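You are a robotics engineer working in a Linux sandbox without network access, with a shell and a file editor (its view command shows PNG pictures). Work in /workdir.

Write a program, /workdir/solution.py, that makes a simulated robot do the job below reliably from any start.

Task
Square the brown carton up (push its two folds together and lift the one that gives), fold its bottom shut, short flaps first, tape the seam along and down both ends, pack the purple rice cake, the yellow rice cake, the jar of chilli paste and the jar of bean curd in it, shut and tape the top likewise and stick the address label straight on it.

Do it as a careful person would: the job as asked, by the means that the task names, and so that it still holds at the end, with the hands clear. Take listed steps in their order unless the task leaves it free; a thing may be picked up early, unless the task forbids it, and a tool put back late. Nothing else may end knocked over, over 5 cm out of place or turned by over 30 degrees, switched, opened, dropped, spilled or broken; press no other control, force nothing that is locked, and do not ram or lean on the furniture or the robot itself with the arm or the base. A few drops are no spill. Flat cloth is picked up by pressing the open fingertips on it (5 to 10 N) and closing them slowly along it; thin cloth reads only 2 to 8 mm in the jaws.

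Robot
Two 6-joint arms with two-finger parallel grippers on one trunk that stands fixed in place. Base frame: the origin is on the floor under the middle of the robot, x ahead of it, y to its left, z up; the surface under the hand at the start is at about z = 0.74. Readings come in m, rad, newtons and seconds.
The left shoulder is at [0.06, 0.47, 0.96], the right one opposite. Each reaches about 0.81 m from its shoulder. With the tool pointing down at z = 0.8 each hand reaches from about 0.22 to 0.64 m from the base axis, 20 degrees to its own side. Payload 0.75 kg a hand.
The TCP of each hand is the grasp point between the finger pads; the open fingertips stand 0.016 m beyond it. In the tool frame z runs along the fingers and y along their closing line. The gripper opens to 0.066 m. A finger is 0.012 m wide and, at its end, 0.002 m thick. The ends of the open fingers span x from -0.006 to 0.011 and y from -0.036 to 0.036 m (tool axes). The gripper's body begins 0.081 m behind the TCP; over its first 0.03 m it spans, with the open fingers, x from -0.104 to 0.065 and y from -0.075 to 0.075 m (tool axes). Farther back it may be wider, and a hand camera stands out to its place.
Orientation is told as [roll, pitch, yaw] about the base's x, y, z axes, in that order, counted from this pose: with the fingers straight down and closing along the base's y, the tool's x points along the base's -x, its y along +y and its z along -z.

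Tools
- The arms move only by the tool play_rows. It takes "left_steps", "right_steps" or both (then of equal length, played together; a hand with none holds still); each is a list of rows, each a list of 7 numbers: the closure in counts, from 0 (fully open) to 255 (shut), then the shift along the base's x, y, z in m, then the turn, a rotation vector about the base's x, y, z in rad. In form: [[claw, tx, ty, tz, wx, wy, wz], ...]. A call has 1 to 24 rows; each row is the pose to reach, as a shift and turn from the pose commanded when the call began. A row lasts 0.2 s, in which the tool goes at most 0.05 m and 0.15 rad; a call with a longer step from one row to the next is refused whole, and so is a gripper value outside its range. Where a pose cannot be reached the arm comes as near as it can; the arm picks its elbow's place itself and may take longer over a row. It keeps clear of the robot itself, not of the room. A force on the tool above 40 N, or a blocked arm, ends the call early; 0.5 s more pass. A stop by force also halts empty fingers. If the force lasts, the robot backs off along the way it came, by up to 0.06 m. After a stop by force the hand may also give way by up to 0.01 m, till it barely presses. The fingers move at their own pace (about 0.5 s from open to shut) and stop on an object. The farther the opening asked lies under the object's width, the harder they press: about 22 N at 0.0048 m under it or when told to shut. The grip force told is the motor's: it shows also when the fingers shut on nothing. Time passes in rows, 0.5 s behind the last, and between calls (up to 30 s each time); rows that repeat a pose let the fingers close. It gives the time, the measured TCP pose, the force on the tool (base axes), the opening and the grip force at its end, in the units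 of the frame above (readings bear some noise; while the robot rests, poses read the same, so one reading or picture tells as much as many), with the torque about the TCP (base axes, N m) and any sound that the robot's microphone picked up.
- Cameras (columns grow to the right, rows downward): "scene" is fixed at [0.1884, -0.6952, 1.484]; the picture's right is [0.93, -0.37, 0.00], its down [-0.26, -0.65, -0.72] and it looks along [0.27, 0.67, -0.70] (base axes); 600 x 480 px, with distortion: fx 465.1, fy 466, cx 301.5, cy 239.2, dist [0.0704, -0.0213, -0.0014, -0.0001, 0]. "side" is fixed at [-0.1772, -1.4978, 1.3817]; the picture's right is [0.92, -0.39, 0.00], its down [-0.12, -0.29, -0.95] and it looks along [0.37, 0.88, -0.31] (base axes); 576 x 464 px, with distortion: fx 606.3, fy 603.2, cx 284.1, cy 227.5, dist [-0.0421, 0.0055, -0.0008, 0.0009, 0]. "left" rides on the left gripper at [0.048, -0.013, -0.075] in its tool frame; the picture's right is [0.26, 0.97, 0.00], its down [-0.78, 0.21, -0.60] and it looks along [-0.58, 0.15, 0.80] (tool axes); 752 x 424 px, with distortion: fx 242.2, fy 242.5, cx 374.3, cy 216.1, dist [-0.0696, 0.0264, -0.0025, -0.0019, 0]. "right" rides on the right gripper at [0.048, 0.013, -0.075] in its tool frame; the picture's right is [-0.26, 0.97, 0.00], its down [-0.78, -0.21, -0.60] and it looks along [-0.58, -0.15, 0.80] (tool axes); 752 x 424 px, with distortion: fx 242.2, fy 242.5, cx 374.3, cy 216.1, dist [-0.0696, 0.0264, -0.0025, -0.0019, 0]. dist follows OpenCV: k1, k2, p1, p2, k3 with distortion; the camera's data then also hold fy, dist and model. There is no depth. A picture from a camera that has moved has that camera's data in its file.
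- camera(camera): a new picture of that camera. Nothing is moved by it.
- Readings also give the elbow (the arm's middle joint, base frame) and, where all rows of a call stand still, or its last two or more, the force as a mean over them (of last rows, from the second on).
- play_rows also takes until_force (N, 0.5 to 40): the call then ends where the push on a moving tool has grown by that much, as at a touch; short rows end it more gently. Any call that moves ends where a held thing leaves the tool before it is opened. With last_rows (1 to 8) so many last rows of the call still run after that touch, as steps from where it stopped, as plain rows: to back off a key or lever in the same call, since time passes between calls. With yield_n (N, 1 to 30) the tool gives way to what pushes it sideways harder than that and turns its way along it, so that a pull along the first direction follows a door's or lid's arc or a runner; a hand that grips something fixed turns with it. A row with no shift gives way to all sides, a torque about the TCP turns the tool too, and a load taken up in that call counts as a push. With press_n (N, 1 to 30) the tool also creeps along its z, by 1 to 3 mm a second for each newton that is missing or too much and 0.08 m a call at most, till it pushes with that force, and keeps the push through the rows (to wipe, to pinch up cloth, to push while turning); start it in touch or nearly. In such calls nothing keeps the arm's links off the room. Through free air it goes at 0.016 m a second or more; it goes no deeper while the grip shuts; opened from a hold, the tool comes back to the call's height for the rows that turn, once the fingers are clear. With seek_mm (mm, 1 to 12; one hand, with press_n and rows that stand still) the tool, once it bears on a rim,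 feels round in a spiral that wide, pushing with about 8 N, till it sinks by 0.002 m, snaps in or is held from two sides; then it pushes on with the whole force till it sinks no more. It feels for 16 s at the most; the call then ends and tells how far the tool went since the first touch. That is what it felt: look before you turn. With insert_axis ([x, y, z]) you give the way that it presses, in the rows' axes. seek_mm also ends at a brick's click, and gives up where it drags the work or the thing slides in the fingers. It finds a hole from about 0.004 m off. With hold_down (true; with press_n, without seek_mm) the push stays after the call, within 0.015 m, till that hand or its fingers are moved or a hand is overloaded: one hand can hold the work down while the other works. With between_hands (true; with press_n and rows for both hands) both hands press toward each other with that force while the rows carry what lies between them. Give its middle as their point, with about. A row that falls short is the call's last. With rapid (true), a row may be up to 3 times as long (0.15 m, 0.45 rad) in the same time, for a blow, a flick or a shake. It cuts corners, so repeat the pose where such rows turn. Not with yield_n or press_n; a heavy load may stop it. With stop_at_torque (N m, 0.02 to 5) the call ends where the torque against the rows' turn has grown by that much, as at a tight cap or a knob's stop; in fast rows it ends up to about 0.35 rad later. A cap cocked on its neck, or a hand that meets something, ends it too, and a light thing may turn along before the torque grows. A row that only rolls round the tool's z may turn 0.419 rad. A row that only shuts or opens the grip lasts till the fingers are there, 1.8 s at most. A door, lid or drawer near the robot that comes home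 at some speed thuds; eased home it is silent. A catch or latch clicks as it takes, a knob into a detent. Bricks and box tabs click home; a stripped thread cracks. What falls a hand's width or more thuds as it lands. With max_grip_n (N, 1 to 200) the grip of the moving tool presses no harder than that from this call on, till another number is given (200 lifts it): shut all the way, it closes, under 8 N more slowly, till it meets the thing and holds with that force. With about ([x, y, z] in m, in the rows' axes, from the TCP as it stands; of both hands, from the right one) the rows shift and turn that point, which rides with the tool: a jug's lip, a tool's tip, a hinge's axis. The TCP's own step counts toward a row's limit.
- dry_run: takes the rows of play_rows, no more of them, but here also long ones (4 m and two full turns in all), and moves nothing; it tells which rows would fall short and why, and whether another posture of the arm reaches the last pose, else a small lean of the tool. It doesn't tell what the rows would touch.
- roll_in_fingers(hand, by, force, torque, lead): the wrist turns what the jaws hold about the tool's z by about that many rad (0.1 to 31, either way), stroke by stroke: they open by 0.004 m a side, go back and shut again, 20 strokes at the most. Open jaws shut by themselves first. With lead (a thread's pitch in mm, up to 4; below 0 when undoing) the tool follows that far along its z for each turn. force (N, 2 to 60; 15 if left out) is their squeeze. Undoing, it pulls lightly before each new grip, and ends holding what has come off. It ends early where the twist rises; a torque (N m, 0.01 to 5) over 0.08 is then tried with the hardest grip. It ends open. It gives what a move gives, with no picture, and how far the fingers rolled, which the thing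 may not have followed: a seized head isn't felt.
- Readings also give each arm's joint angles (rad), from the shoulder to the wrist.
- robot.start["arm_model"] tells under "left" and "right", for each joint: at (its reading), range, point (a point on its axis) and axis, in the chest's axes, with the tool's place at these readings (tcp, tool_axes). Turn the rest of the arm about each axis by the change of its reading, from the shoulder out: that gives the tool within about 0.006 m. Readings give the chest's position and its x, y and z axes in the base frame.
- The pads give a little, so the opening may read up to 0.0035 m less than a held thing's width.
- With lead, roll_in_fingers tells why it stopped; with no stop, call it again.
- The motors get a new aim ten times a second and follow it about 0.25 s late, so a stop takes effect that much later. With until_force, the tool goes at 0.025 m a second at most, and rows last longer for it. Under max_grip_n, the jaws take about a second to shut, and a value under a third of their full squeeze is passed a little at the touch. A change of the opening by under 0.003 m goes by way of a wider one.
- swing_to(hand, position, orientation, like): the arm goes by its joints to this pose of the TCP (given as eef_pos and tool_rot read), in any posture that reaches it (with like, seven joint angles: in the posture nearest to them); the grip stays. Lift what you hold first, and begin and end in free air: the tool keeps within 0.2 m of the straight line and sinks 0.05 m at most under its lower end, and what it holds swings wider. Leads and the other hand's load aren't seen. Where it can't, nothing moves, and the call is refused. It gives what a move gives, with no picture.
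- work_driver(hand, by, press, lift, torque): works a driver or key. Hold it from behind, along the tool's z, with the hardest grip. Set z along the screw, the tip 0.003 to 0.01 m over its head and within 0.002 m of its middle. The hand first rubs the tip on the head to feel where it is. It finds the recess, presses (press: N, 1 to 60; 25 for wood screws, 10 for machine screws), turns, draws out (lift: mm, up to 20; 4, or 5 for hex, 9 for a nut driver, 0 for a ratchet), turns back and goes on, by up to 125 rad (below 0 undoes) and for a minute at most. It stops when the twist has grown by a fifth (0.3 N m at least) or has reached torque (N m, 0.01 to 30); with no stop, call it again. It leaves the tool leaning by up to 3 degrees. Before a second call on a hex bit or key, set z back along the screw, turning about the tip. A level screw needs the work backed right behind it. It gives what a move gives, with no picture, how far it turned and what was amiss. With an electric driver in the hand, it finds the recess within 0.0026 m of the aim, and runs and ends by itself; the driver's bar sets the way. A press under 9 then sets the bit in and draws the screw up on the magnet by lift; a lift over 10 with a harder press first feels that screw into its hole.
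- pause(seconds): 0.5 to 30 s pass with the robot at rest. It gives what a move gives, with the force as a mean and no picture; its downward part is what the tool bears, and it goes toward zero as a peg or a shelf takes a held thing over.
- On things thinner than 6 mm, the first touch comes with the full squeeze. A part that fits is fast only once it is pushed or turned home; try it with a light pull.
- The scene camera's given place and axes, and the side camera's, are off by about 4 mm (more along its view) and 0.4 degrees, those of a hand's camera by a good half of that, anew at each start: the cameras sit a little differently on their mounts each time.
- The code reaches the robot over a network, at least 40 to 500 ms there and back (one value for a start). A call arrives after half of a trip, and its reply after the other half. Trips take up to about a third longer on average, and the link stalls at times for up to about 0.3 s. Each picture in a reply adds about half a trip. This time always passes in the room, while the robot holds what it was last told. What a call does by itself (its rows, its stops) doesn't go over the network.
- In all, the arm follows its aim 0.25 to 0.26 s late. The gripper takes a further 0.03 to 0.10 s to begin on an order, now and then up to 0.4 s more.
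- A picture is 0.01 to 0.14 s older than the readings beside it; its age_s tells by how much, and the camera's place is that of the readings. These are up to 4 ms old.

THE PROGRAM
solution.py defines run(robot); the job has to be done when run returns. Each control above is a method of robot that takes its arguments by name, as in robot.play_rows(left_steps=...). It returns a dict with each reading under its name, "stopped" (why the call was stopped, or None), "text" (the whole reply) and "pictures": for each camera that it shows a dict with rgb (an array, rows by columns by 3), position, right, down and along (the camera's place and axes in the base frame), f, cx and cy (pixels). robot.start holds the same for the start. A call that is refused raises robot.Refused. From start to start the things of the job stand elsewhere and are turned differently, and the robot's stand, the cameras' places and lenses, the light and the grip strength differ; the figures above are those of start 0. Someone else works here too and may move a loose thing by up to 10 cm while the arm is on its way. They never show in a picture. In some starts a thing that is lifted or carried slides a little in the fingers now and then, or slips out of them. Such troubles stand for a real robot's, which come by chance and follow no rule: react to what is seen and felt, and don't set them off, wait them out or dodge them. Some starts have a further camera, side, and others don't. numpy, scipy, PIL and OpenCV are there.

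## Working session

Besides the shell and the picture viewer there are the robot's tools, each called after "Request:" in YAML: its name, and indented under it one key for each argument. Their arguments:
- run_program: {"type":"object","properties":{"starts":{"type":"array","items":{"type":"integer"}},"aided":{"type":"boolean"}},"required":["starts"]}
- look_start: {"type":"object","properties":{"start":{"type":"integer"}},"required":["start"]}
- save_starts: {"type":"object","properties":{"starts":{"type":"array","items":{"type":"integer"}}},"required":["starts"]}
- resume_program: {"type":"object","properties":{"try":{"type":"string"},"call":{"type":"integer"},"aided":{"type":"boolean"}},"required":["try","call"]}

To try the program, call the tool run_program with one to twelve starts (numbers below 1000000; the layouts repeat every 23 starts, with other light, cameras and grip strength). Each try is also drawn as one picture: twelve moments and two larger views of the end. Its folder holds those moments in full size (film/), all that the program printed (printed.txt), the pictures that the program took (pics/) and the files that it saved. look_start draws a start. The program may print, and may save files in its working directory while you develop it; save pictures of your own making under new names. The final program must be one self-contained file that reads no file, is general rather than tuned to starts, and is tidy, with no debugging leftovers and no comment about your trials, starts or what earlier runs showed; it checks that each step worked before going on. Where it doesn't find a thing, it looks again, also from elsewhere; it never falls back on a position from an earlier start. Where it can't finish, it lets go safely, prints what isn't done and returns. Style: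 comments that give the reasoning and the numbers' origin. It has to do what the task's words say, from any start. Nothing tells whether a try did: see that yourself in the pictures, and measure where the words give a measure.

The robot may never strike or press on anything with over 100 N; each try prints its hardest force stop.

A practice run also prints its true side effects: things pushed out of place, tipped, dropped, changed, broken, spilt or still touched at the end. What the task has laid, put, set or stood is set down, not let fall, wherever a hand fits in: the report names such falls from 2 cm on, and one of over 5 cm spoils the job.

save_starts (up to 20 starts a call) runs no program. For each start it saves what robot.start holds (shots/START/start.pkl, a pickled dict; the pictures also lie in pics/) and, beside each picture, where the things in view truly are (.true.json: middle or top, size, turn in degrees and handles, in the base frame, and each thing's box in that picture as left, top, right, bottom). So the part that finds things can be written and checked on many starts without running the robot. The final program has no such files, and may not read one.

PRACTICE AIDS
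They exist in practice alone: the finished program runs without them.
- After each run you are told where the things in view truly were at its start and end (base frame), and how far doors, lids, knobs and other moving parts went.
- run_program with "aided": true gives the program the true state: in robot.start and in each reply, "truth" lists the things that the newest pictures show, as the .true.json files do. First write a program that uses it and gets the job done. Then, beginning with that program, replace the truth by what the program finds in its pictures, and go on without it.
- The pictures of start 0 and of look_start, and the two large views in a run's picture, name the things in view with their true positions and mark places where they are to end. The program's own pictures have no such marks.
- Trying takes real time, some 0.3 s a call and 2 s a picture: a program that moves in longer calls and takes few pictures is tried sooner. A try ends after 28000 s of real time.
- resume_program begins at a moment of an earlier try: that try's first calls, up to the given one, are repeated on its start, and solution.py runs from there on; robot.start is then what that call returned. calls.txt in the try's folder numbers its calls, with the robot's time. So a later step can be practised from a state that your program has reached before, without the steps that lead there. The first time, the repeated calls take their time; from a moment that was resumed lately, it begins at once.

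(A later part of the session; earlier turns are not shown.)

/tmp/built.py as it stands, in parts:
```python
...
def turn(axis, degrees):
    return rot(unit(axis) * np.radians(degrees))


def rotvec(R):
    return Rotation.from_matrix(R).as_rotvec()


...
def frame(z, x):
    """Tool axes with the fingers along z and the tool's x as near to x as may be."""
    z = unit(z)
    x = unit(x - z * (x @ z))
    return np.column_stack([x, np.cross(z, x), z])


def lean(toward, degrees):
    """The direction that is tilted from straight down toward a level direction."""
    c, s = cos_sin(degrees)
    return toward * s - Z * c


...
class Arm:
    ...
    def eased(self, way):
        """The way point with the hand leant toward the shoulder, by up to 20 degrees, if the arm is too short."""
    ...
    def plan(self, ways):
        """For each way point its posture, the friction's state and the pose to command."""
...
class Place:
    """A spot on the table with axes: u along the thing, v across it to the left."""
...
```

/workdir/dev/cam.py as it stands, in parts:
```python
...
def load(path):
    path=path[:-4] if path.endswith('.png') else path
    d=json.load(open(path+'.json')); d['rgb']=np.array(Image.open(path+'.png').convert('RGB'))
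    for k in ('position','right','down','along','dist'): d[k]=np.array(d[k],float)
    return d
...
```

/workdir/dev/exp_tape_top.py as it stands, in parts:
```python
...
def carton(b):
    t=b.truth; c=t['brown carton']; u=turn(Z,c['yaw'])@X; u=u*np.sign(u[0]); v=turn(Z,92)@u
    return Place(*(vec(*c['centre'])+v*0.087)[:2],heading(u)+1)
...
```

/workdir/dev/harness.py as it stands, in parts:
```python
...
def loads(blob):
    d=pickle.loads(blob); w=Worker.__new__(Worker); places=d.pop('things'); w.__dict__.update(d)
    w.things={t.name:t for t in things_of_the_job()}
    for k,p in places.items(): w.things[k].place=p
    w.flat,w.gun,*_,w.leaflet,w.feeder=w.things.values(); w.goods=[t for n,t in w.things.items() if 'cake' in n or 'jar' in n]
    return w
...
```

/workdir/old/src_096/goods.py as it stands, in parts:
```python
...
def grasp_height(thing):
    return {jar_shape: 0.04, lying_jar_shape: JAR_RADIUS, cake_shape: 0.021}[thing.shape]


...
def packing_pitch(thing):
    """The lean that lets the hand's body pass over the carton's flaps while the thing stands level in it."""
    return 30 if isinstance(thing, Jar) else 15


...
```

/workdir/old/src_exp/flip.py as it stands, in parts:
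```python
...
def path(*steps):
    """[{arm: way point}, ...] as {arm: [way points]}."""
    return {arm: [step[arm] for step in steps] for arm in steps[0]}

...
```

```bash
cd /workdir && awk '$1>=540 && $1<=790' runs/096_start76/trace.txt | grep -vE " #[0-9]+ (pick|put_in|roll_over|drag|spread)" | cut -c1-170 | head -40; awk '$1>=82 && $1<=104' runs/096_start76/trace.txt | cut -c1-140; grep -c "" runs/096_start76/printed.txt; sed -n 1,20p runs/096_start76/printed.txt | cut -c1-200;  python3 dev/show.py 096_76 | cut -c1-1500; python3 dev/show.py 096_71 | tail -c 500
```

```text
 544 #325 put_gun_back:168 r p421.0,-414.8,957.9 e1,-1,-2 F1,0,-3 w24 g27
 551 ! put_gun_back:169 stopped in row 15 (right hand): the held thing left the tool; the commanded pose is now the measured one
 551 (put_gun_back:169) the right hand lost what it held
 551 #327 put_gun_back:169 r p453.4,-481.4,891.2 e0,0,0 F-1,0,-2 w0
 557 #329 find_again:295 r p518.4,-418.2,749.3 e2,5,9 F-1,0,-2 w66
 558 #330 find_again:295 r p521.1,-421.2,748.1 e5,2,8 F2,-1,0 w66
 558 find tape gun [ 0.46 -0.42 21.17]  211/0.90
 564 #333 grip_fallen_gun:47 r p340.9,-486.0,870.2 e-1,-1,1 F0,0,1 w66
 564 find tape gun [ 0.46 -0.42 22.39] err 3,-1,1 173/0.95
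 568 #335 grip_fallen_gun:51 r p339.5,-491.0,820.0 e-3,1,1 F1,0,0 w66
 568 #336 grip_fallen_gun:51 r p341.8,-492.4,817.9 e-1,-1,-1 F-1,1,1 w66
 570 #337 grip_fallen_gun:52 r p339.9,-493.2,766.3 e-3,-2,-3 F0,1,0 w66
 574 #338 grip_fallen_gun:53 r p338.1,-493.2,765.0 e-5,-2,-4 F1,0,1 w22
 580 #340 lay_gun_at:97 r p594.3,-372.9,1044.0 e1,-1,-11 F8,0,-1 w22 g12
 582 #341 lay_gun_at:101 r p623.9,-424.4,1047.8 e0,-3,-7 F6,0,-3 w22 g11
 589 #343 lay_gun_at:102 r p357.6,-578.1,770.7 e-2,-2,2 F-2,0,0 w23 g11
 590 #344 lay_gun_at:106 r p359.7,-577.1,771.0 e0,-1,2 F-2,-1,0 w60
 591 #345 lay_gun_at:107 r p359.6,-577.2,849.1 e0,-1,0 F0,1,-2 w60
 593 #346 find_again:295 r p467.7,-496.7,741.7 e1,-4,2 F0,0,-2 w66
 593 find tape gun [ 0.47 -0.5  25.43]  229/0.92
 602 #349 stand_back:302 l p379.9,-76.1,946.4 e-7,3,9 F2,-3,3 w66 | r p384.1,-81.3,934.6 e-3,-2,-2 F-3,-1,-3 w66
 603 #350 stand_back:302 l p385.3,-77.8,936.0 e-2,1,-1 F4,-5,2 w66
 603 carton [ 0.386 -0.069] [-35.   2.  90.  90.  89.  91.] 456/0.85 true u1 v1 yaw-0 tilt90 bbf=90 bw=91 fbf=90 ftf=-0 lbf=96 ltf=0 lw=89 rbf=93 rw=89
 603 carton [ 0.387 -0.069] [-35.   2.  90.  90.  89.  91.] 450/0.91 true u1 v1 yaw-0 tilt90 bbf=90 bw=91 fbf=90 ftf=-0 lbf=96 ltf=0 lw=89 rbf=93 rw=89
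 607 #354 bare_spots:348 l p292.4,0.4,937.5 e4,1,1 F2,-3,1 w66 | r p485.4,-144.4,937.3 e0,-6,0 F-2,-2,-1 w66
 607 bare []
 607 done tape1
 641 #371 stand_back:302 l p400.8,-24.8,875.6 e1,0,1 F3,-3,2 w66 | r p397.3,-26.3,872.9 e-3,-1,-2 F-2,-2,-2 w66
 641 carton [ 0.396 -0.026] [-34.  -1.   0.  -1.  -3.   2.] 541/0.85 true u6 v-4 yaw-0 tilt90 btf=1 bw=91 fbf=90 ftf=-1 ltf=0 lw=89 rbf=92 rtf=0 rw=89
 641 done over
 663 #379 stand_back:302 l p397.6,-25.4,835.5 e1,1,1 F2,-3,2 w66 | r p393.7,-29.8,833.0 e-2,-4,-1 F2,3,1 w66
 663 carton [ 0.404 -0.026] [-36.  -1.  -2.  -0. -27. -24.] 591/0.89 true u0 v-4 yaw-0 tilt90 btf=-24 bw=91 fbf=90 ftf=-27 ltf=0 lw=89 rbf=92 rtf=0 rw=89
 667 #383 rest:306 r p297.8,-400.2,1081.4 e-2,0,1 F2,0,0 w66
 671 find purple rice cake [  0.51   0.42 -30.31] err -9,-4,1 145/1.00
 699 find yellow rice cake [  0.6    0.23 -90.91] err -6,7,0 142/0.95
 728 find jar of chilli paste [0.36 0.42 2.21] err -5,8,0 129/0.98
 755 find jar of bean curd [0.31 0.35 0.29] err -17,-10,0 86/1.00
 764 find jar of bean curd NOT FOUND [ 0.328  0.393 83.   ]
 767 #437 find_again:295 l p310.4,347.1,742.9 e0,0,3 F0,1,-2 w66
 767 find jar of bean curd [0.32 0.38 0.41] err -7,-15,0 84/0.89
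  82 #41 pick:139 l p548.4,47.0,834.1 e-2,0,-7 F4,-4,-1 w66
  82 find jar of bean curd [ 0.56  0.01 -1.58] err -6,0,0 63/0.98
  84 #43 pick:147 l p543.4,30.9,823.7 e-1,0,0 F-5,2,1 w66
  85 #44 pick:148 l p561.3,14.4,780.8 e-2,0,1 F-5,4,2 w66
  86 #45 pick:149 l p563.4,13.9,781.6 e0,-1,2 F-2,3,2 w51
  87 #46 pick:154 l p563.0,14.1,825.0 e-1,0,-5 F2,-2,-3 w51 g27
  93 #47 set_aside:183 l p297.5,340.1,828.2 e-3,0,-2 F0,0,0 w51 g27
  95 #48 set_aside:184 l p298.2,340.1,780.6 e-2,0,2 F-2,2,13 w51 g27
  96 #49 set_aside:186 l p297.4,340.8,777.0 e-3,1,-2 F0,0,0 w66
  97 #50 set_aside:188 l p299.4,375.5,838.1 e0,1,-3 F-1,-1,-2 w66
  97 done clear
 102 #51 slide_flat:34 l p395.8,-52.9,808.6 e-4,0,-2 F1,0,0 w30 | r p390.5,-282.6,807.9 e-2,0,-3 F1,1,1 w30
 102 #52 slide_flat:35 l p396.2,-53.5,758.9 e-4,-1,-2 F-1,-1,1 w30 | r p388.7,-283.4,759.5 e-4,-1,-1 F0,0,1 w30
 103 #53 slide_flat:36 l p396.6,-54.0,757.2 e-4,-1,2 F-3,2,12 w30 | r p389.1,-283.6,757.0 e-3,-1,2 F-5,-5,21 w30
54
survey@7   40 find purple rice cake [ 0.26  0.11 -7.01] err -4,-12,2 140/0.95
clear@50 square@117 stand@137  301    flaps start_short_flaps:134 ('4,10', -1) 90 bbf=-11 bw=88 fbf=-27 lbf=82 ltf=0 lw=92 rbf=79 rtf=0 rw=92
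 334 route of right short by 16 mm in ['fold_bottom', 'drag_by_flap']
bottom@215  393 find tape gun [ 0.47 -0.49 29.68] err 12,8,2 134/0.86
 395 find tape gun [ 0.47 -0.5  30.75] err 14,5,3 107/0.81
 551 ! put_gun_back:169 stopped in row 15 (right hand): the held thing left the tool; the commanded pose is now the measured one
 551 (put_gun_back:169) the right hand lost what it held
tape1@360 over@374  755 find jar of bean curd [0.31 0.35 0.29] err -17,-10,0 86/1.00
 764 find jar of bean curd NOT FOUND [ 0.328  0.393 83.   ]
 767 find jar of bean curd [0.32 0.38 0.41] err -7,-15,0 84/0.89
 771 find jar of bean curd NOT FOUND [ 0.328  0.393 83.   ]
 775 find jar of bean curd [0.32 0.38 0.8 ] err -6,-14,0 84/0.88
 779 find jar of bean curd NOT FOUND [ 0.328  0.393 83.   ]
 783 find jar of bean curd [0.32 0.38 1.13] err -6,-13,0 86/0.89
 787 find jar of bean curd NOT FOUND [ 0.328  0.393 83.   ]
 791 find jar of bean curd [0.32 0.38 1.08] err -6,-14,0 85/0.89
 795 find jar of bean curd NOT FOUND [ 0.328  0.393 83.   ]
 798 find jar of bean curd [0.32 0.38 0.69] err -6,-13,0 85/0.89
 802 find jar of bean curd NOT FOUND [ 0.328  0.393 83.   ]
 806 find jar of bean curd [0.32 0.38 1.4 ] err -6,-15,0 86/0.89
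000s 000l 000r 000_side 002l 003r 005l 006r 007s 010l 025l 038l 053l 072s 073l 074r 076s 077l 078r 110s 111l 112r 138s 139l 140r 145s 146l 147r 161s 162l 163r 165s 166l 167r 178s 179l 180r 189s 190l 191r 202s 203l 204r 208s 223s 224l 225r 235s 236l 237r 249s 250l 251r 254r 256r 259r 272l 283s 284l 289s 291s 297s 299s 304s 306s 307s 308l 312s 313s 314l 319s 322s 331s 340s 342s 346s 348s 350s 354s 356s 365s 366r 368r 382s 383r 386s 387l 388r 390s 391l 392r 393s 394l 395r 408s 409l 410r 416s 417l 418r 421l 436l 451l 466l 474l 476s 477l 479l 481s 482l 484l 486s 487l 489l 491s 492l 494l 496s 497l 499l 501s 502l 503s 504l 505r 512l 514s 515l 517l 519s 520l 522l 524s 525l 527l 529s 530l 532l 534s 535l 537l 539s 540l 542l 544s 545l 546s 547l 548r 555l 557s 558l 560l 562s 563l 565l 567s 568l 570l 572s 573l 575l 577s 578l 580l 582s 583l 585l 587s 588l 589s 590l 591r
054l 055r 057s 058l 059r 092s 093l 094r 124s 125l 126r 131s 132l 133r 148s 149l 150r 152s 153l 154r 166s 167l 168r 177s 178l 179r 188s 189l 190r 199s 200l 201r 206s 222s 223l 224r 233s 234l 235r 247s 248l 249r 252r 257r 272l 282s 283l 288s 290s 296s 298s 303s 304s 305l 310s 313s 322s 324s 326s 335s 337s 341s 343s 347s 349s 361s 362l 363r 365s 366l 367r 368s 369l 370r 383s 384l 385r 396s 397l 398r 405s 406l 407r 410l 427l 441l 443l 459l 461l 472s 473l 474r 485l 496s 497l 498r 509l 519s 520l 521r
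```

```bash
cd /workdir && for s in 60 63 65 67 68 71 72 73 74 76 77 78; do echo "$s g=$(grep -m1 'take_gun.*g[23][0-9]' runs/096_start$s/trace.txt | grep -o 'g[0-9]*$') $(grep -E 'true lay_near_wall:306|true lay_near_wall:318' runs/096_start$s/trace.txt | sed -E "s/.*\('([-0-9,]*)', array\(\[(.*)\]\), ([-0-9]*)\) (w[0-9.]*).*/\1 [\2] \3 \4;/" | tr -d '\n' | tr -s ' ')"; done; grep -E "roll_on_wall|true lay" runs/096_start60/trace.txt | grep true | head -12 | cut -c1-120; grep align runs/096_start60/trace.txt | head
```

```text
60 g=g21 -63,-19,15 [-2., 8.] 72 w24.1;-138,-39,-96 [-19., -2.] 48 w27.8;-68,-52,17 [-8., 17.] 73 w23.5;-143,-89,-87 [-30., 8.] 48 w25.9;-59,-13,14 [ 2., 10.] 72 w24.1;-138,-32,-103 [-17., -4.] 49 w28.1;
63 g=g32 -70,0,12 [5., 2.] 69 w21.9;-134,6,-60 [7., 2.] 60 w22.9;-79,4,11 [6., 1.] 64 w21.9;-81,2,11 [6., 1.] 63 w21.9;-140,7,-49 [8., 1.] 57 w23.0;
65 g=g33 -86,10,11 [ 1., -1.] 69 w22.2;-85,8,13 [ 0., -1.] 70 w22.1;-133,6,-64 [-3., -3.] 58 w23.9;-87,3,12 [ 4., -0.] 61 w21.7;-137,-2,-61 [-0., -3.] 51 w23.9;
67 g=g21 -66,6,14 [-1., -4.] 67 w23.1;-134,5,-80 [-12., -11.] 50 w26.7;-74,0,13 [ 1., -4.] 61 w22.2;-74,-1,12 [ 1., -4.] 60 w22.0;-139,-1,-62 [-10., -11.] 47 w26.2;
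68 g=g31 -75,4,13 [-0., -0.] 66 w22.3;-134,-4,-70 [-6., -2.] 53 w24.3;-85,-2,12 [1., 0.] 61 w22.0;-86,-4,12 [ 1., -0.] 61 w21.9;-138,-13,-67 [-8., -4.] 49 w24.7;
71 g=g27 -87,5,14 [ 4., -3.] 63 w21.8;-85,6,14 [ 5., -3.] 65 w22.0;-84,6,13 [ 4., -3.] 66 w22.0;-133,14,-54 [ 4., -4.] 58 w23.2;
72 g=g33 -67,-4,11 [0., 1.] 70 w22.8;-70,-6,12 [-0., 1.] 68 w22.8;-133,-5,-73 [-1., 0.] 56 w23.7;-61,-5,12 [1., 1.] 67 w22.5;-64,-8,11 [0., 1.] 65 w22.6;-136,0,-68 [2., 0.] 53 w23.5;
73 g=g27 -98,16,14 [ 6., -5.] 64 w21.6;-96,17,13 [ 6., -5.] 65 w21.9;-135,10,-61 [ -3., -10.] 55 w25.2;-100,9,13 [ 5., -4.] 61 w21.7;-98,12,12 [ 5., -5.] 62 w21.9;-138,3,-59 [-3., -8.] 52 w25.1;-100,14,13 [ 6., -5.] 61 w21.8;-99,17,12 [ 7., -5.] 62 w21.9;-139,3,-62 [-3., -8.] 51 w25.1;
74 g=g32 -79,4,13 [3., 0.] 70 w21.8;-79,4,13 [ 3., -1.] 69 w21.9;-135,11,-62 [ 4., -2.] 58 w23.1;-84,2,11 [ 5., -0.] 63 w22.3;-84,-1,11 [ 5., -0.] 63 w22.2;-138,6,-62 [ 8., -0.] 53 w22.7;
76 g=g26 -92,-2,13 [ 2., -0.] 64 w22.2;-135,-12,-67 [-8., -6.] 53 w25.0;
77 g=g32 -70,4,14 [ 2., -0.] 69 w23.0;-131,7,-82 [-2., -4.] 54 w24.2;-79,-5,11 [2., 1.] 65 w23.0;-79,-8,12 [2., 2.] 65 w23.0;-136,-2,-74 [ 1., -2.] 51 w24.0;
78 g=g29 -83,6,13 [ 3., -0.] 71 w22.6;-134,-1,-75 [-3., -4.] 56 w24.4;-86,3,12 [ 5., -0.] 64 w22.5;-137,-5,-73 [-1., -4.] 50 w24.6;
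 421    true roll_on_wall:262 ('138,6,-52', array([-2., -4.]), -17) w24.1 ('322,-160,881', 90) 
 424    true roll_on_wall:263 ('138,0,-6', array([ 1., -3.]), -16) w25.1 ('322,-160,881', 90) 
 432    true roll_on_wall:262 ('140,-5,-35', array([ 9., -2.]), -17) w27.1 ('322,-160,881', 90) 
 436    true roll_on_wall:263 ('139,-6,-12', array([ 9., -1.]), -16) w27.6 ('322,-160,881', 90) 
 442    true lay_top:283 ('81,-11,14', array([-0.,  3.]), 11) w21.9 ('322,-160,881', 90) 
 444    true lay_top:283 ('82,-8,14', array([-0.,  3.]), 11) w21.9 ('322,-160,881', 90) 
 448    true lay_top:283 ('86,6,13', array([-1., -1.]), 12) w21.9 ('322,-160,881', 90) 
 450    true lay_top:283 ('83,4,13', array([-2., -0.]), 11) w21.9 ('322,-160,881', 90) 
 459    true lay_top:290 ('54,4,13', array([-4., -0.]), 12) w21.9 ('322,-160,881', 90) 
 466    true lay_top:292 ('-87,5,13', array([-3.,  1.]), 16) w21.9 ('323,-159,881', 90) 
 482    true lay_near_wall:306 ('-63,-19,15', array([-2.,  8.]), 72) w24.1 ('323,-160,881', 90) 
 492    true roll_on_wall:262 ('-138,-28,-65', array([-15.,   0.]), 50) w25.9 ('322,-158,881', 90) 
 413 align moved 6,-6,9 left over -1,2,0 true ('168,1,45', 8)
 444 alignR moved -1,-18,0 left over -4,3,-10 true ('82,-8,14', 11)
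 450 alignR moved 0,-6,0 left over -2,2,-9 true ('83,4,13', 11)
 615 align moved 6,-13,10 left over -3,-2,0 true ('167,-8,45', 8)
 618 align moved 0,-2,1 left over -4,-2,-1 true ('159,0,34', 7)
 648 alignR moved 1,-26,0 left over -7,6,-9 true ('76,-17,14', 10)
 654 alignR moved 1,4,0 left over -4,-2,-9 true ('83,7,14', 11)
 827 align moved 3,-2,10 left over -1,-4,0 true ('166,5,45', 8)
 857 alignR moved 0,-23,0 left over -5,4,-9 true ('77,-16,14', 11)
 864 alignR moved -1,3,0 left over -6,-3,-8 true ('79,8,14', 10)
```

```bash
cd /workdir && cat > /tmp/a.py <<'E'
import sys,pickle; sys.path[:0]=['/workdir/dev','/workdir/src']
import harness
from pack import *
for run,pl in (('096_start71',(0.389,-0.086,-39)),('091_start66',None),('096_start63',None)):
    w=harness.loads(pickle.load(open('/workdir/runs/%s/marks.pkl'%run,'rb'))['pack' if not pl else 'over'][1])
    place=Place(*pl) if pl else w.carton.place; u=place.u; thing=w.goods[3]; pitch=packing_pitch(thing); print(run,place.values,w.plan.packing.values,pitch)
    for side in (-1,1):
        R, at = turn(u, side * 7) @ turn(Z, side * 20) @ frame(lean(u, pitch), -u), place.at(0.068, side * 0.031, grasp_height(thing) + 0.009)
        for dz in (0.12,0.04,0):
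            a=Way(at+Z*dz-u*0.025*dz/0.12,R); e=w.left.eased(a); print(side,dz,np.degrees(np.linalg.norm(rotvec(e.R@a.R.T))).round(1),(e.R[:,2]@place.axes).round(2),end=' | ')
        print()
E
python3 /tmp/a.py; grep -h "put_in:19" runs/096_start*/trace.txt | grep -E "w5[01]" | cut -c1-90 | awk '{print $6,$7}' | tr '\n' ';'; echo; grep -E "put_in:(18|19)" runs/091_start66/trace.txt | cut -c1-100; grep -E "find jar" runs/091_start66/trace.txt | tail -4; sed -n '/^class Plan/,/^def [a-z_]*(/p' src/goods.py; python3 dev/show.py 096_76 466 474 477 -c 3 -s 0.7
```

```text
096_start71 [  0.389  -0.086 -39.   ] [  0.386  -0.095 -39.   ] 30
-1 0.12 3.0 [ 0.51 -0.29 -0.81] | -1 0.04 5.5 [ 0.55 -0.3  -0.78] | -1 0 8.0 [ 0.58 -0.3  -0.76] | 
1 0.12 8.0 [ 0.58  0.21 -0.79] | 1 0.04 10.0 [ 0.6   0.19 -0.77] | 1 0 12.5 [ 0.63  0.16 -0.76] | 
091_start66 [  0.395  -0.007 -32.19 ] [  0.4    -0.025 -32.   ] 30
-1 0.12 0.0 [ 0.47 -0.28 -0.84] | -1 0.04 0.0 [ 0.47 -0.28 -0.84] | -1 0 0.0 [ 0.47 -0.28 -0.84] | 
1 0.12 0.0 [ 0.47  0.28 -0.84] | 1 0.04 0.0 [ 0.47  0.28 -0.84] | 1 0 0.0 [ 0.47  0.28 -0.84] | 
096_start63 [  0.414  -0.026 -32.902] [  0.4    -0.025 -32.   ] 30
-1 0.12 0.0 [ 0.47 -0.28 -0.84] | -1 0.04 0.0 [ 0.47 -0.28 -0.84] | -1 0 0.0 [ 0.47 -0.28 -0.84] | 
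1 0.12 0.0 [ 0.47  0.28 -0.84] | 1 0.04 0.0 [ 0.47  0.28 -0.84] | 1 0 1.0 [ 0.48  0.27 -0.83] | 
e-1,-2,0 F-5,5,-1;e4,0,5 F-2,4,3;e1,1,1 F-2,2,4;e1,0,0 F-3,5,-1;e7,0,14 F-3,5,4;e-1,0,0 F0,0,0;e-3,-7,9 F-2,1,7;e2,-3,3 F-2,2,0;e2,-1,4 F-3,6,1;e0,-1,0 F1,-1,-1;e-1,-3,3 F-4,6,0;e0,-2,4 F-5,7,0;e-3,-7,15 F-4,3,11;e-1,-1,4 F-4,6,0;e-12,-15,21 F-2,2,2;e-9,-14,21 F1,-4,1;e-8,-12,22 F2,-3,1;e-2,-1,0 F1,-1,-1;e-1,-2,3 F-4,5,0;e5,-1,13 F-5,8,6;e-2,-1,0 F-3,4,-1;e-2,-2,1 F-4,4,-1;e3,0,5 F-4,5,1;e6,2,4 F1,2,6;e0,-1,4 F-4,6,3;e-1,0,3 F-4,6,-1;e1,2,4 F-3,3,0;e-1,-2,1 F-3,4,0;e4,-1,4 F-3,4,0;
 660 #360 put_in:18 l p354.1,-27.3,894.2 e0,-1,1 F0,-1,-2 w49
 663 #361 put_in:19 l p352.8,-26.6,774.0 e-1,-1,1 F0,0,0 w49
 688 #373 put_in:18 l p381.9,22.7,892.8 e-3,0,0 F-3,4,-3 w49
 689 #374 put_in:18 l p385.0,23.1,893.2 e0,0,0 F-2,4,-2 w49
 692 #375 put_in:19 l p385.9,19.8,781.4 e1,-3,8 F-2,0,6 w49
 718 #387 put_in:18 l p413.1,-66.6,913.5 e-2,0,4 F-3,4,-1 w51
 719 #388 put_in:18 l p414.2,-69.0,908.8 e-1,-2,0 F-3,4,-2 w51
 722 #389 put_in:19 l p444.4,-90.5,810.3 e8,-11,21 F-3,4,8 w51
 764 #415 put_in:18 l p414.3,-65.7,911.7 e-1,1,3 F-3,4,-2 w51
 768 #416 put_in:19 l p438.9,-88.5,809.9 e3,-9,21 F-4,3,6 w51
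 809 #441 put_in:18 l p413.5,-68.7,911.3 e-1,-2,2 F-2,4,-1 w51
 810 #442 put_in:18 l p414.2,-68.6,909.9 e-1,-2,1 F-3,4,-2 w51
 813 #443 put_in:19 l p437.2,-84.2,798.5 e1,-4,9 F-5,7,4 w51
 836 #456 put_in:18 l p444.1,-14.2,911.8 e-4,0,3 F-3,4,-2 w51
 837 #457 put_in:18 l p448.6,-13.5,905.5 e1,1,-4 F-2,5,-1 w51
 838 #458 put_in:18 l p449.0,-14.4,903.9 e1,0,-5 F3,-5,-1 w51
 839 #459 put_in:18 l p448.4,-13.1,903.7 e0,1,-5 F2,-3,-2 w51
 843 #460 put_in:19 l p473.7,-32.7,805.0 e5,-5,16 F-3,4,5 w51
 701 find jar of chilli paste [ 0.28  0.23 -4.94] err 0,2,0 100/1.00
 746 find jar of chilli paste [0.4  0.24 0.37] err -13,-13,0 107/1.00
 792 find jar of chilli paste [0.4  0.24 0.41] err -13,-12,0 110/1.00
 822 find jar of bean curd [0.53 0.19 3.47] err -3,-6,0 87/1.00
class Plan:
    """The carton's places during the job.

    They lie where both arms reach with bent wrists, and as far to the right as the feeder demands.
    For taping the seam runs at a slant, so that the gun passes the arms' plate at its near end."""

    def __init__(self, w):
        feeder, neighbours = feeder_shape(w.feeder.place), Room()
        fixed = [part for thing in (w.feeder, w.gun, w.leaflet) if thing.place for part in thing.shape(thing.place)]
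        neighbours.put("fixed", fixed)
        self.gun = None

        def first_clear(places, margin):
            gaps = [min(separation([place.box((LENGTH, WIDTH, UPSIDE_DOWN))], feeder), margin) for place in places]
            return places[int(np.argmax(gaps))]

        def flat_fits(place):
            """Both hands have to get in beside the folds; apart from that, the usual place is best."""
            gaps = [neighbours.room_for(arm, [arm.eased(way)]) for arm, way in beside_the_folds(w, place).items()]
            unusual = np.linalg.norm((place.values - (0.445, -0.13, -90)) * (2, 1, 0.006))
            return min(*gaps, separation(flat_shape(place), fixed) - 0.005, 0.011) - 0.05 * unusual

        shifts = np.arange(0, 0.071, 0.005)
        self.flat = max(itertools.starmap(Place, itertools.product((0.42, 0.432, 0.445), np.arange(-0.22, -0.07, 0.0075), (-100, -95, -90, -85))),
                        key=flat_fits)
        self.squared = first_clear([Place(0.437, -0.12 - shift, -90) for shift in shifts], 0.135)
        self.standing = first_clear([Place(0.39, -0.08 - shift, -90) for shift in shifts], 0.06)
        self.taping = first_clear([Place(0.382 - shift / 5, -0.07 - shift, -31 - 50 * shift) for shift in shifts], 0.05)
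        self.packing = first_clear([Place(0.4 - shift / 5, -0.025 - shift, -32 - 100 * shift) for shift in shifts], 0.035)

    def kept_free(self, flat):
        """The space that the carton and the left hand beside it need, the flat carton's way included."""
        return [np.vstack(flat_shape(flat) + flat_shape(self.flat)), self.flat.box((0.08, 0.09, 0.1), u=-FLAT[0] / 2),
                self.squared.box((0.24, 0.12, 0.1), u=-LENGTH / 2), self.standing.box((LENGTH + 0.04, WIDTH + 0.04, 0.1)),
                *(place.box((LENGTH + 0.04, WIDTH + 0.05, 0.1)) for place in (self.taping, self.packing))]


# ---------------------------------------------------------------- the goods

def is_round(thing):
(297, 1578, 3)
```

View /workdir/pics/t.png

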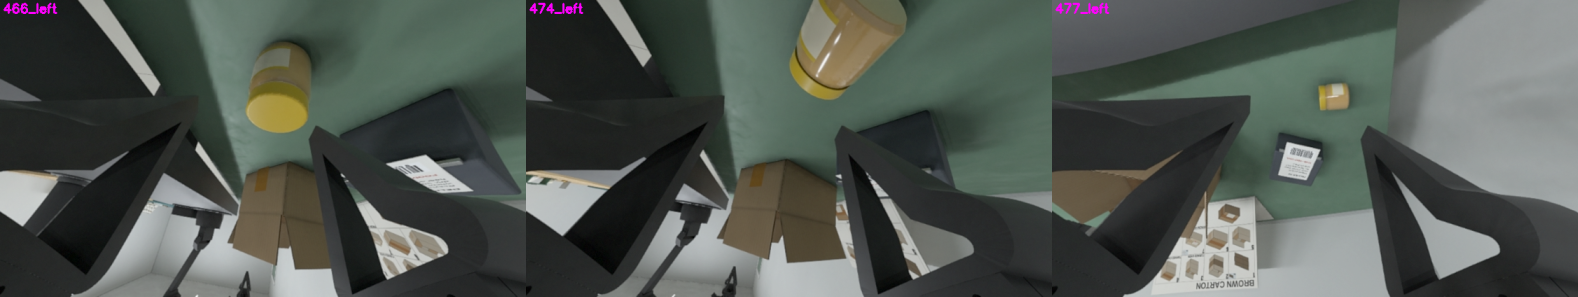

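```bash
cd /workdir; ls; wc -l src/*.py; cat src/motion.py
```

```text
dev
old
pics
runs
shots
solution.py
src
start0
summ.py
   258 src/core.py
   386 src/eyes.py
   262 src/fold.py
   206 src/goods.py
    44 src/job.py
   112 src/label.py
   150 src/motion.py
    50 src/pack.py
   227 src/room.py
   189 src/sight.py
   276 src/square.py
   383 src/tape.py
  2543 total
from room import *

# ---------------------------------------------------------------- moving

class Robot:
    """Moves both arms through way points, with the joints' give and friction allowed for."""

    def __init__(self, robot):
        self.robot, self.room = robot, Room()
        self.left, self.right = Arm("left", robot.start), Arm("right", robot.start)
        self.arms = (self.left, self.right)

    def read(self, reply):
        for arm in self.arms:
            arm.read(reply)

    def note(self, thing, place):
        """Take note of where a thing now is; None if it has left the table."""
        thing.place = place
        if place:
            self.room.put(thing.name, thing.shape(place))
        else:
            self.room.drop(thing.name)

    def move(self, paths, step=0.03, swing=0.1, hold=0, **options):
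        """Play the paths, at most `step` m and `swing` rad a row.

        Returns False where the robot stopped the move."""
        paths = listed(paths)
        ways = {arm: [arm.goal] for arm in paths}
        for targets in zip(*paths.values()):
            pairs = [(ways[arm][-1], target) for arm, target in zip(paths, targets)]
            count = int(np.ceil(max(max(np.linalg.norm(b.p - a.p) / step, np.linalg.norm(rotvec(b.R @ a.R.T)) / swing,
                                        np.linalg.norm(b.push - a.push) / 5, 1) for a, b in pairs)))
            for arm, (a, b) in zip(paths, pairs):
                ways[arm] += [a.toward(b, k / count) for k in range(1, count + 1)]
        plans = {arm: arm.plan(ways[arm][1:] + ways[arm][-1:] * hold) for arm in paths}
        rows = self.split_long_rows(plans)
        calls = -(-len(rows) // 24)
        for part in np.array_split(np.arange(len(rows)), calls):
            steps = {arm.name + "_steps": [] for arm in paths}
            for k in part:
                for arm, (way, _, _, (p, R)) in zip(paths, rows[k]):
                    arm.gap = arm.gap if way.gap is None else way.gap
                    steps[arm.name + "_steps"].append([float(value) for value in (
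                        255 * (1 - arm.gap / FULL_OPENING), *(p - arm.command[0]), *rotvec(R @ arm.command[1].T))])
            reply = self.robot.play_rows(**steps, **options)
            self.read(reply)
            for arm, row in zip(paths, rows[part[-1]]):
                arm.goal, arm.q_goal, arm.slack, arm.command = row
            if reply["stopped"]:
                for arm in self.arms:
                    arm.rebase()
            for arm in self.arms:
                # Everything that is carried is at least 0.02 m thick.
                if arm.held and arm.width < 0.008:
                    self.note(arm.held, Place(*arm.point(arm.load[1])[:2], arm.held.place.yaw))
                    arm.held.fall()
                    arm.empty()
                    raise Slipped("the %s hand lost what it held" % arm.name)
            if reply["stopped"]:
                return False
        return True

    @staticmethod
    def split_long_rows(plans):
        """Rows for all arms, with further ones put in where the commands lie too far apart."""
        rows, before = [], [arm.command for arm in plans]
        for row in zip(*plans.values()):
            count = int(np.ceil(max(max(np.linalg.norm(p - p0) / 0.048, np.linalg.norm(rotvec(R @ R0.T)) / 0.145, 1)
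                                    for (p0, R0), (_, _, _, (p, R)) in zip(before, row))))
            for t in np.arange(1, count + 1) / count:
                rows.append([(*state, (p0 + (p - p0) * t, slerp(R0, R, t)))
                             for (p0, R0), (*state, (p, R)) in zip(before, row)])
            before = [entry[3] for entry in row]
        return rows

    def go(self, paths, within=None, **options):
        """A move through free air; with `within` (m) it is corrected until it is that near."""
        paths = listed(paths)
        if not self.move(paths, **options):
            raise Failed("a hand met something on its way")
        for arm in paths:
            if arm.adrift:
                p, R = arm.command
                arm.command, arm.adrift = (p + arm.p - arm.goal.p, arm.R @ arm.goal.R.T @ R), False
                self.move({arm: arm.goal})
        for _ in range(3 if within else 0):
            off = [arm for arm in paths if np.linalg.norm(arm.behind()) > within]
            if not off:
                break
            for arm in off:
                if np.linalg.norm(arm.p - arm.goal.p) > 0.016:
                    raise Failed("the %s hand is held up on its way" % arm.name)
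                error = arm.q_goal - arm.q
                if abs(arm.q[4]) < 0.3:
                    error[[3, 5]] = 0
                # A joint that stopped short needs a longer lead; one that overshot leads the other way.
                short = error * arm.slack > 0
                arm.bias = np.clip(arm.bias + error * np.where(short, 1.0, 0.5), -0.02, 0.02)
                arm.q_goal = arm.q_goal - error
            self.move({arm: arm.goal for arm in off})

    def grip(self, arm, gap, **options):
        self.move({arm: arm.goal.moved(gap=gap)}, hold=2, **options)

    def travel(self, ways, pace=1.0):
        """A wide move, {arm: way point}, by the joints and over whatever stands in between."""
        for arm in self.arms:
            if arm not in ways:
                self.room.put("other arm", arm_shape(arm))
        routes = {arm: self.room.route(arm, way) for arm, way in ways.items()}
        self.room.drop("other arm")
        paths = {arm: [] for arm in ways}
        for leg in range(3):
            count = int(np.ceil(max(np.abs(q[leg + 1] - q[leg]).max() for q in routes.values()) / 0.2))
            for arm, q in routes.items():
                paths[arm] += [Way(*arm.fk(between)[:2]) for between in np.linspace(q[leg], q[leg + 1], count + 1)[1:]]
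                arm.bias = np.zeros(6)
        self.go({arm: paths[arm][:-1] + [way] for arm, way in ways.items()}, step=0.045 * pace, swing=0.14 * pace)

    def bear(self, ways, reach):
        """Press on surfaces whose places are known only within `reach`, with the way points' pushes.

        A soft arm comes to rest on the surface whatever it was told, so its way point is moved to
        there until the two agree, or until a held tool begins to pry the fingers apart.
        Returns, for each arm, how far along its push the way point went."""
        shifts = dict.fromkeys(ways, 0.0)
        widest = {arm: arm.width + 0.0013 if arm.held else np.inf for arm in ways}
        for _ in range(6):
            self.move({arm: way.moved(unit(way.push) * shifts[arm]) for arm, way in ways.items()}, step=0.006)
            ahead = {arm: -arm.behind() @ unit(way.push) * (arm.width < widest[arm]) for arm, way in ways.items()}
            shifts = {arm: shifts[arm] + ahead[arm] for arm in ways}
            if max(map(abs, shifts.values())) > reach:
                break
            if max(map(abs, ahead.values())) < 0.003:
                return shifts
        raise Failed("a hand finds nothing to bear on")

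    def withdraw(self):
        """Both hands stop pushing and come back along their fingers and up; empty ones open a little first."""
        def back(arm, distance, up):
            return Way(arm.p - arm.R[:, 2] * distance + Z * up, arm.R, gap=None if arm.held else max(arm.gap, 0.03))

        for arm in self.arms:
            for paths in ([back(arm, 0, 0)] * 3, [back(arm, 0.03, 0.01), back(arm, 0.05, 0.06)]):
                try:
                    self.move({arm: paths}, step=0.015)
                except Failed:
                    break
```

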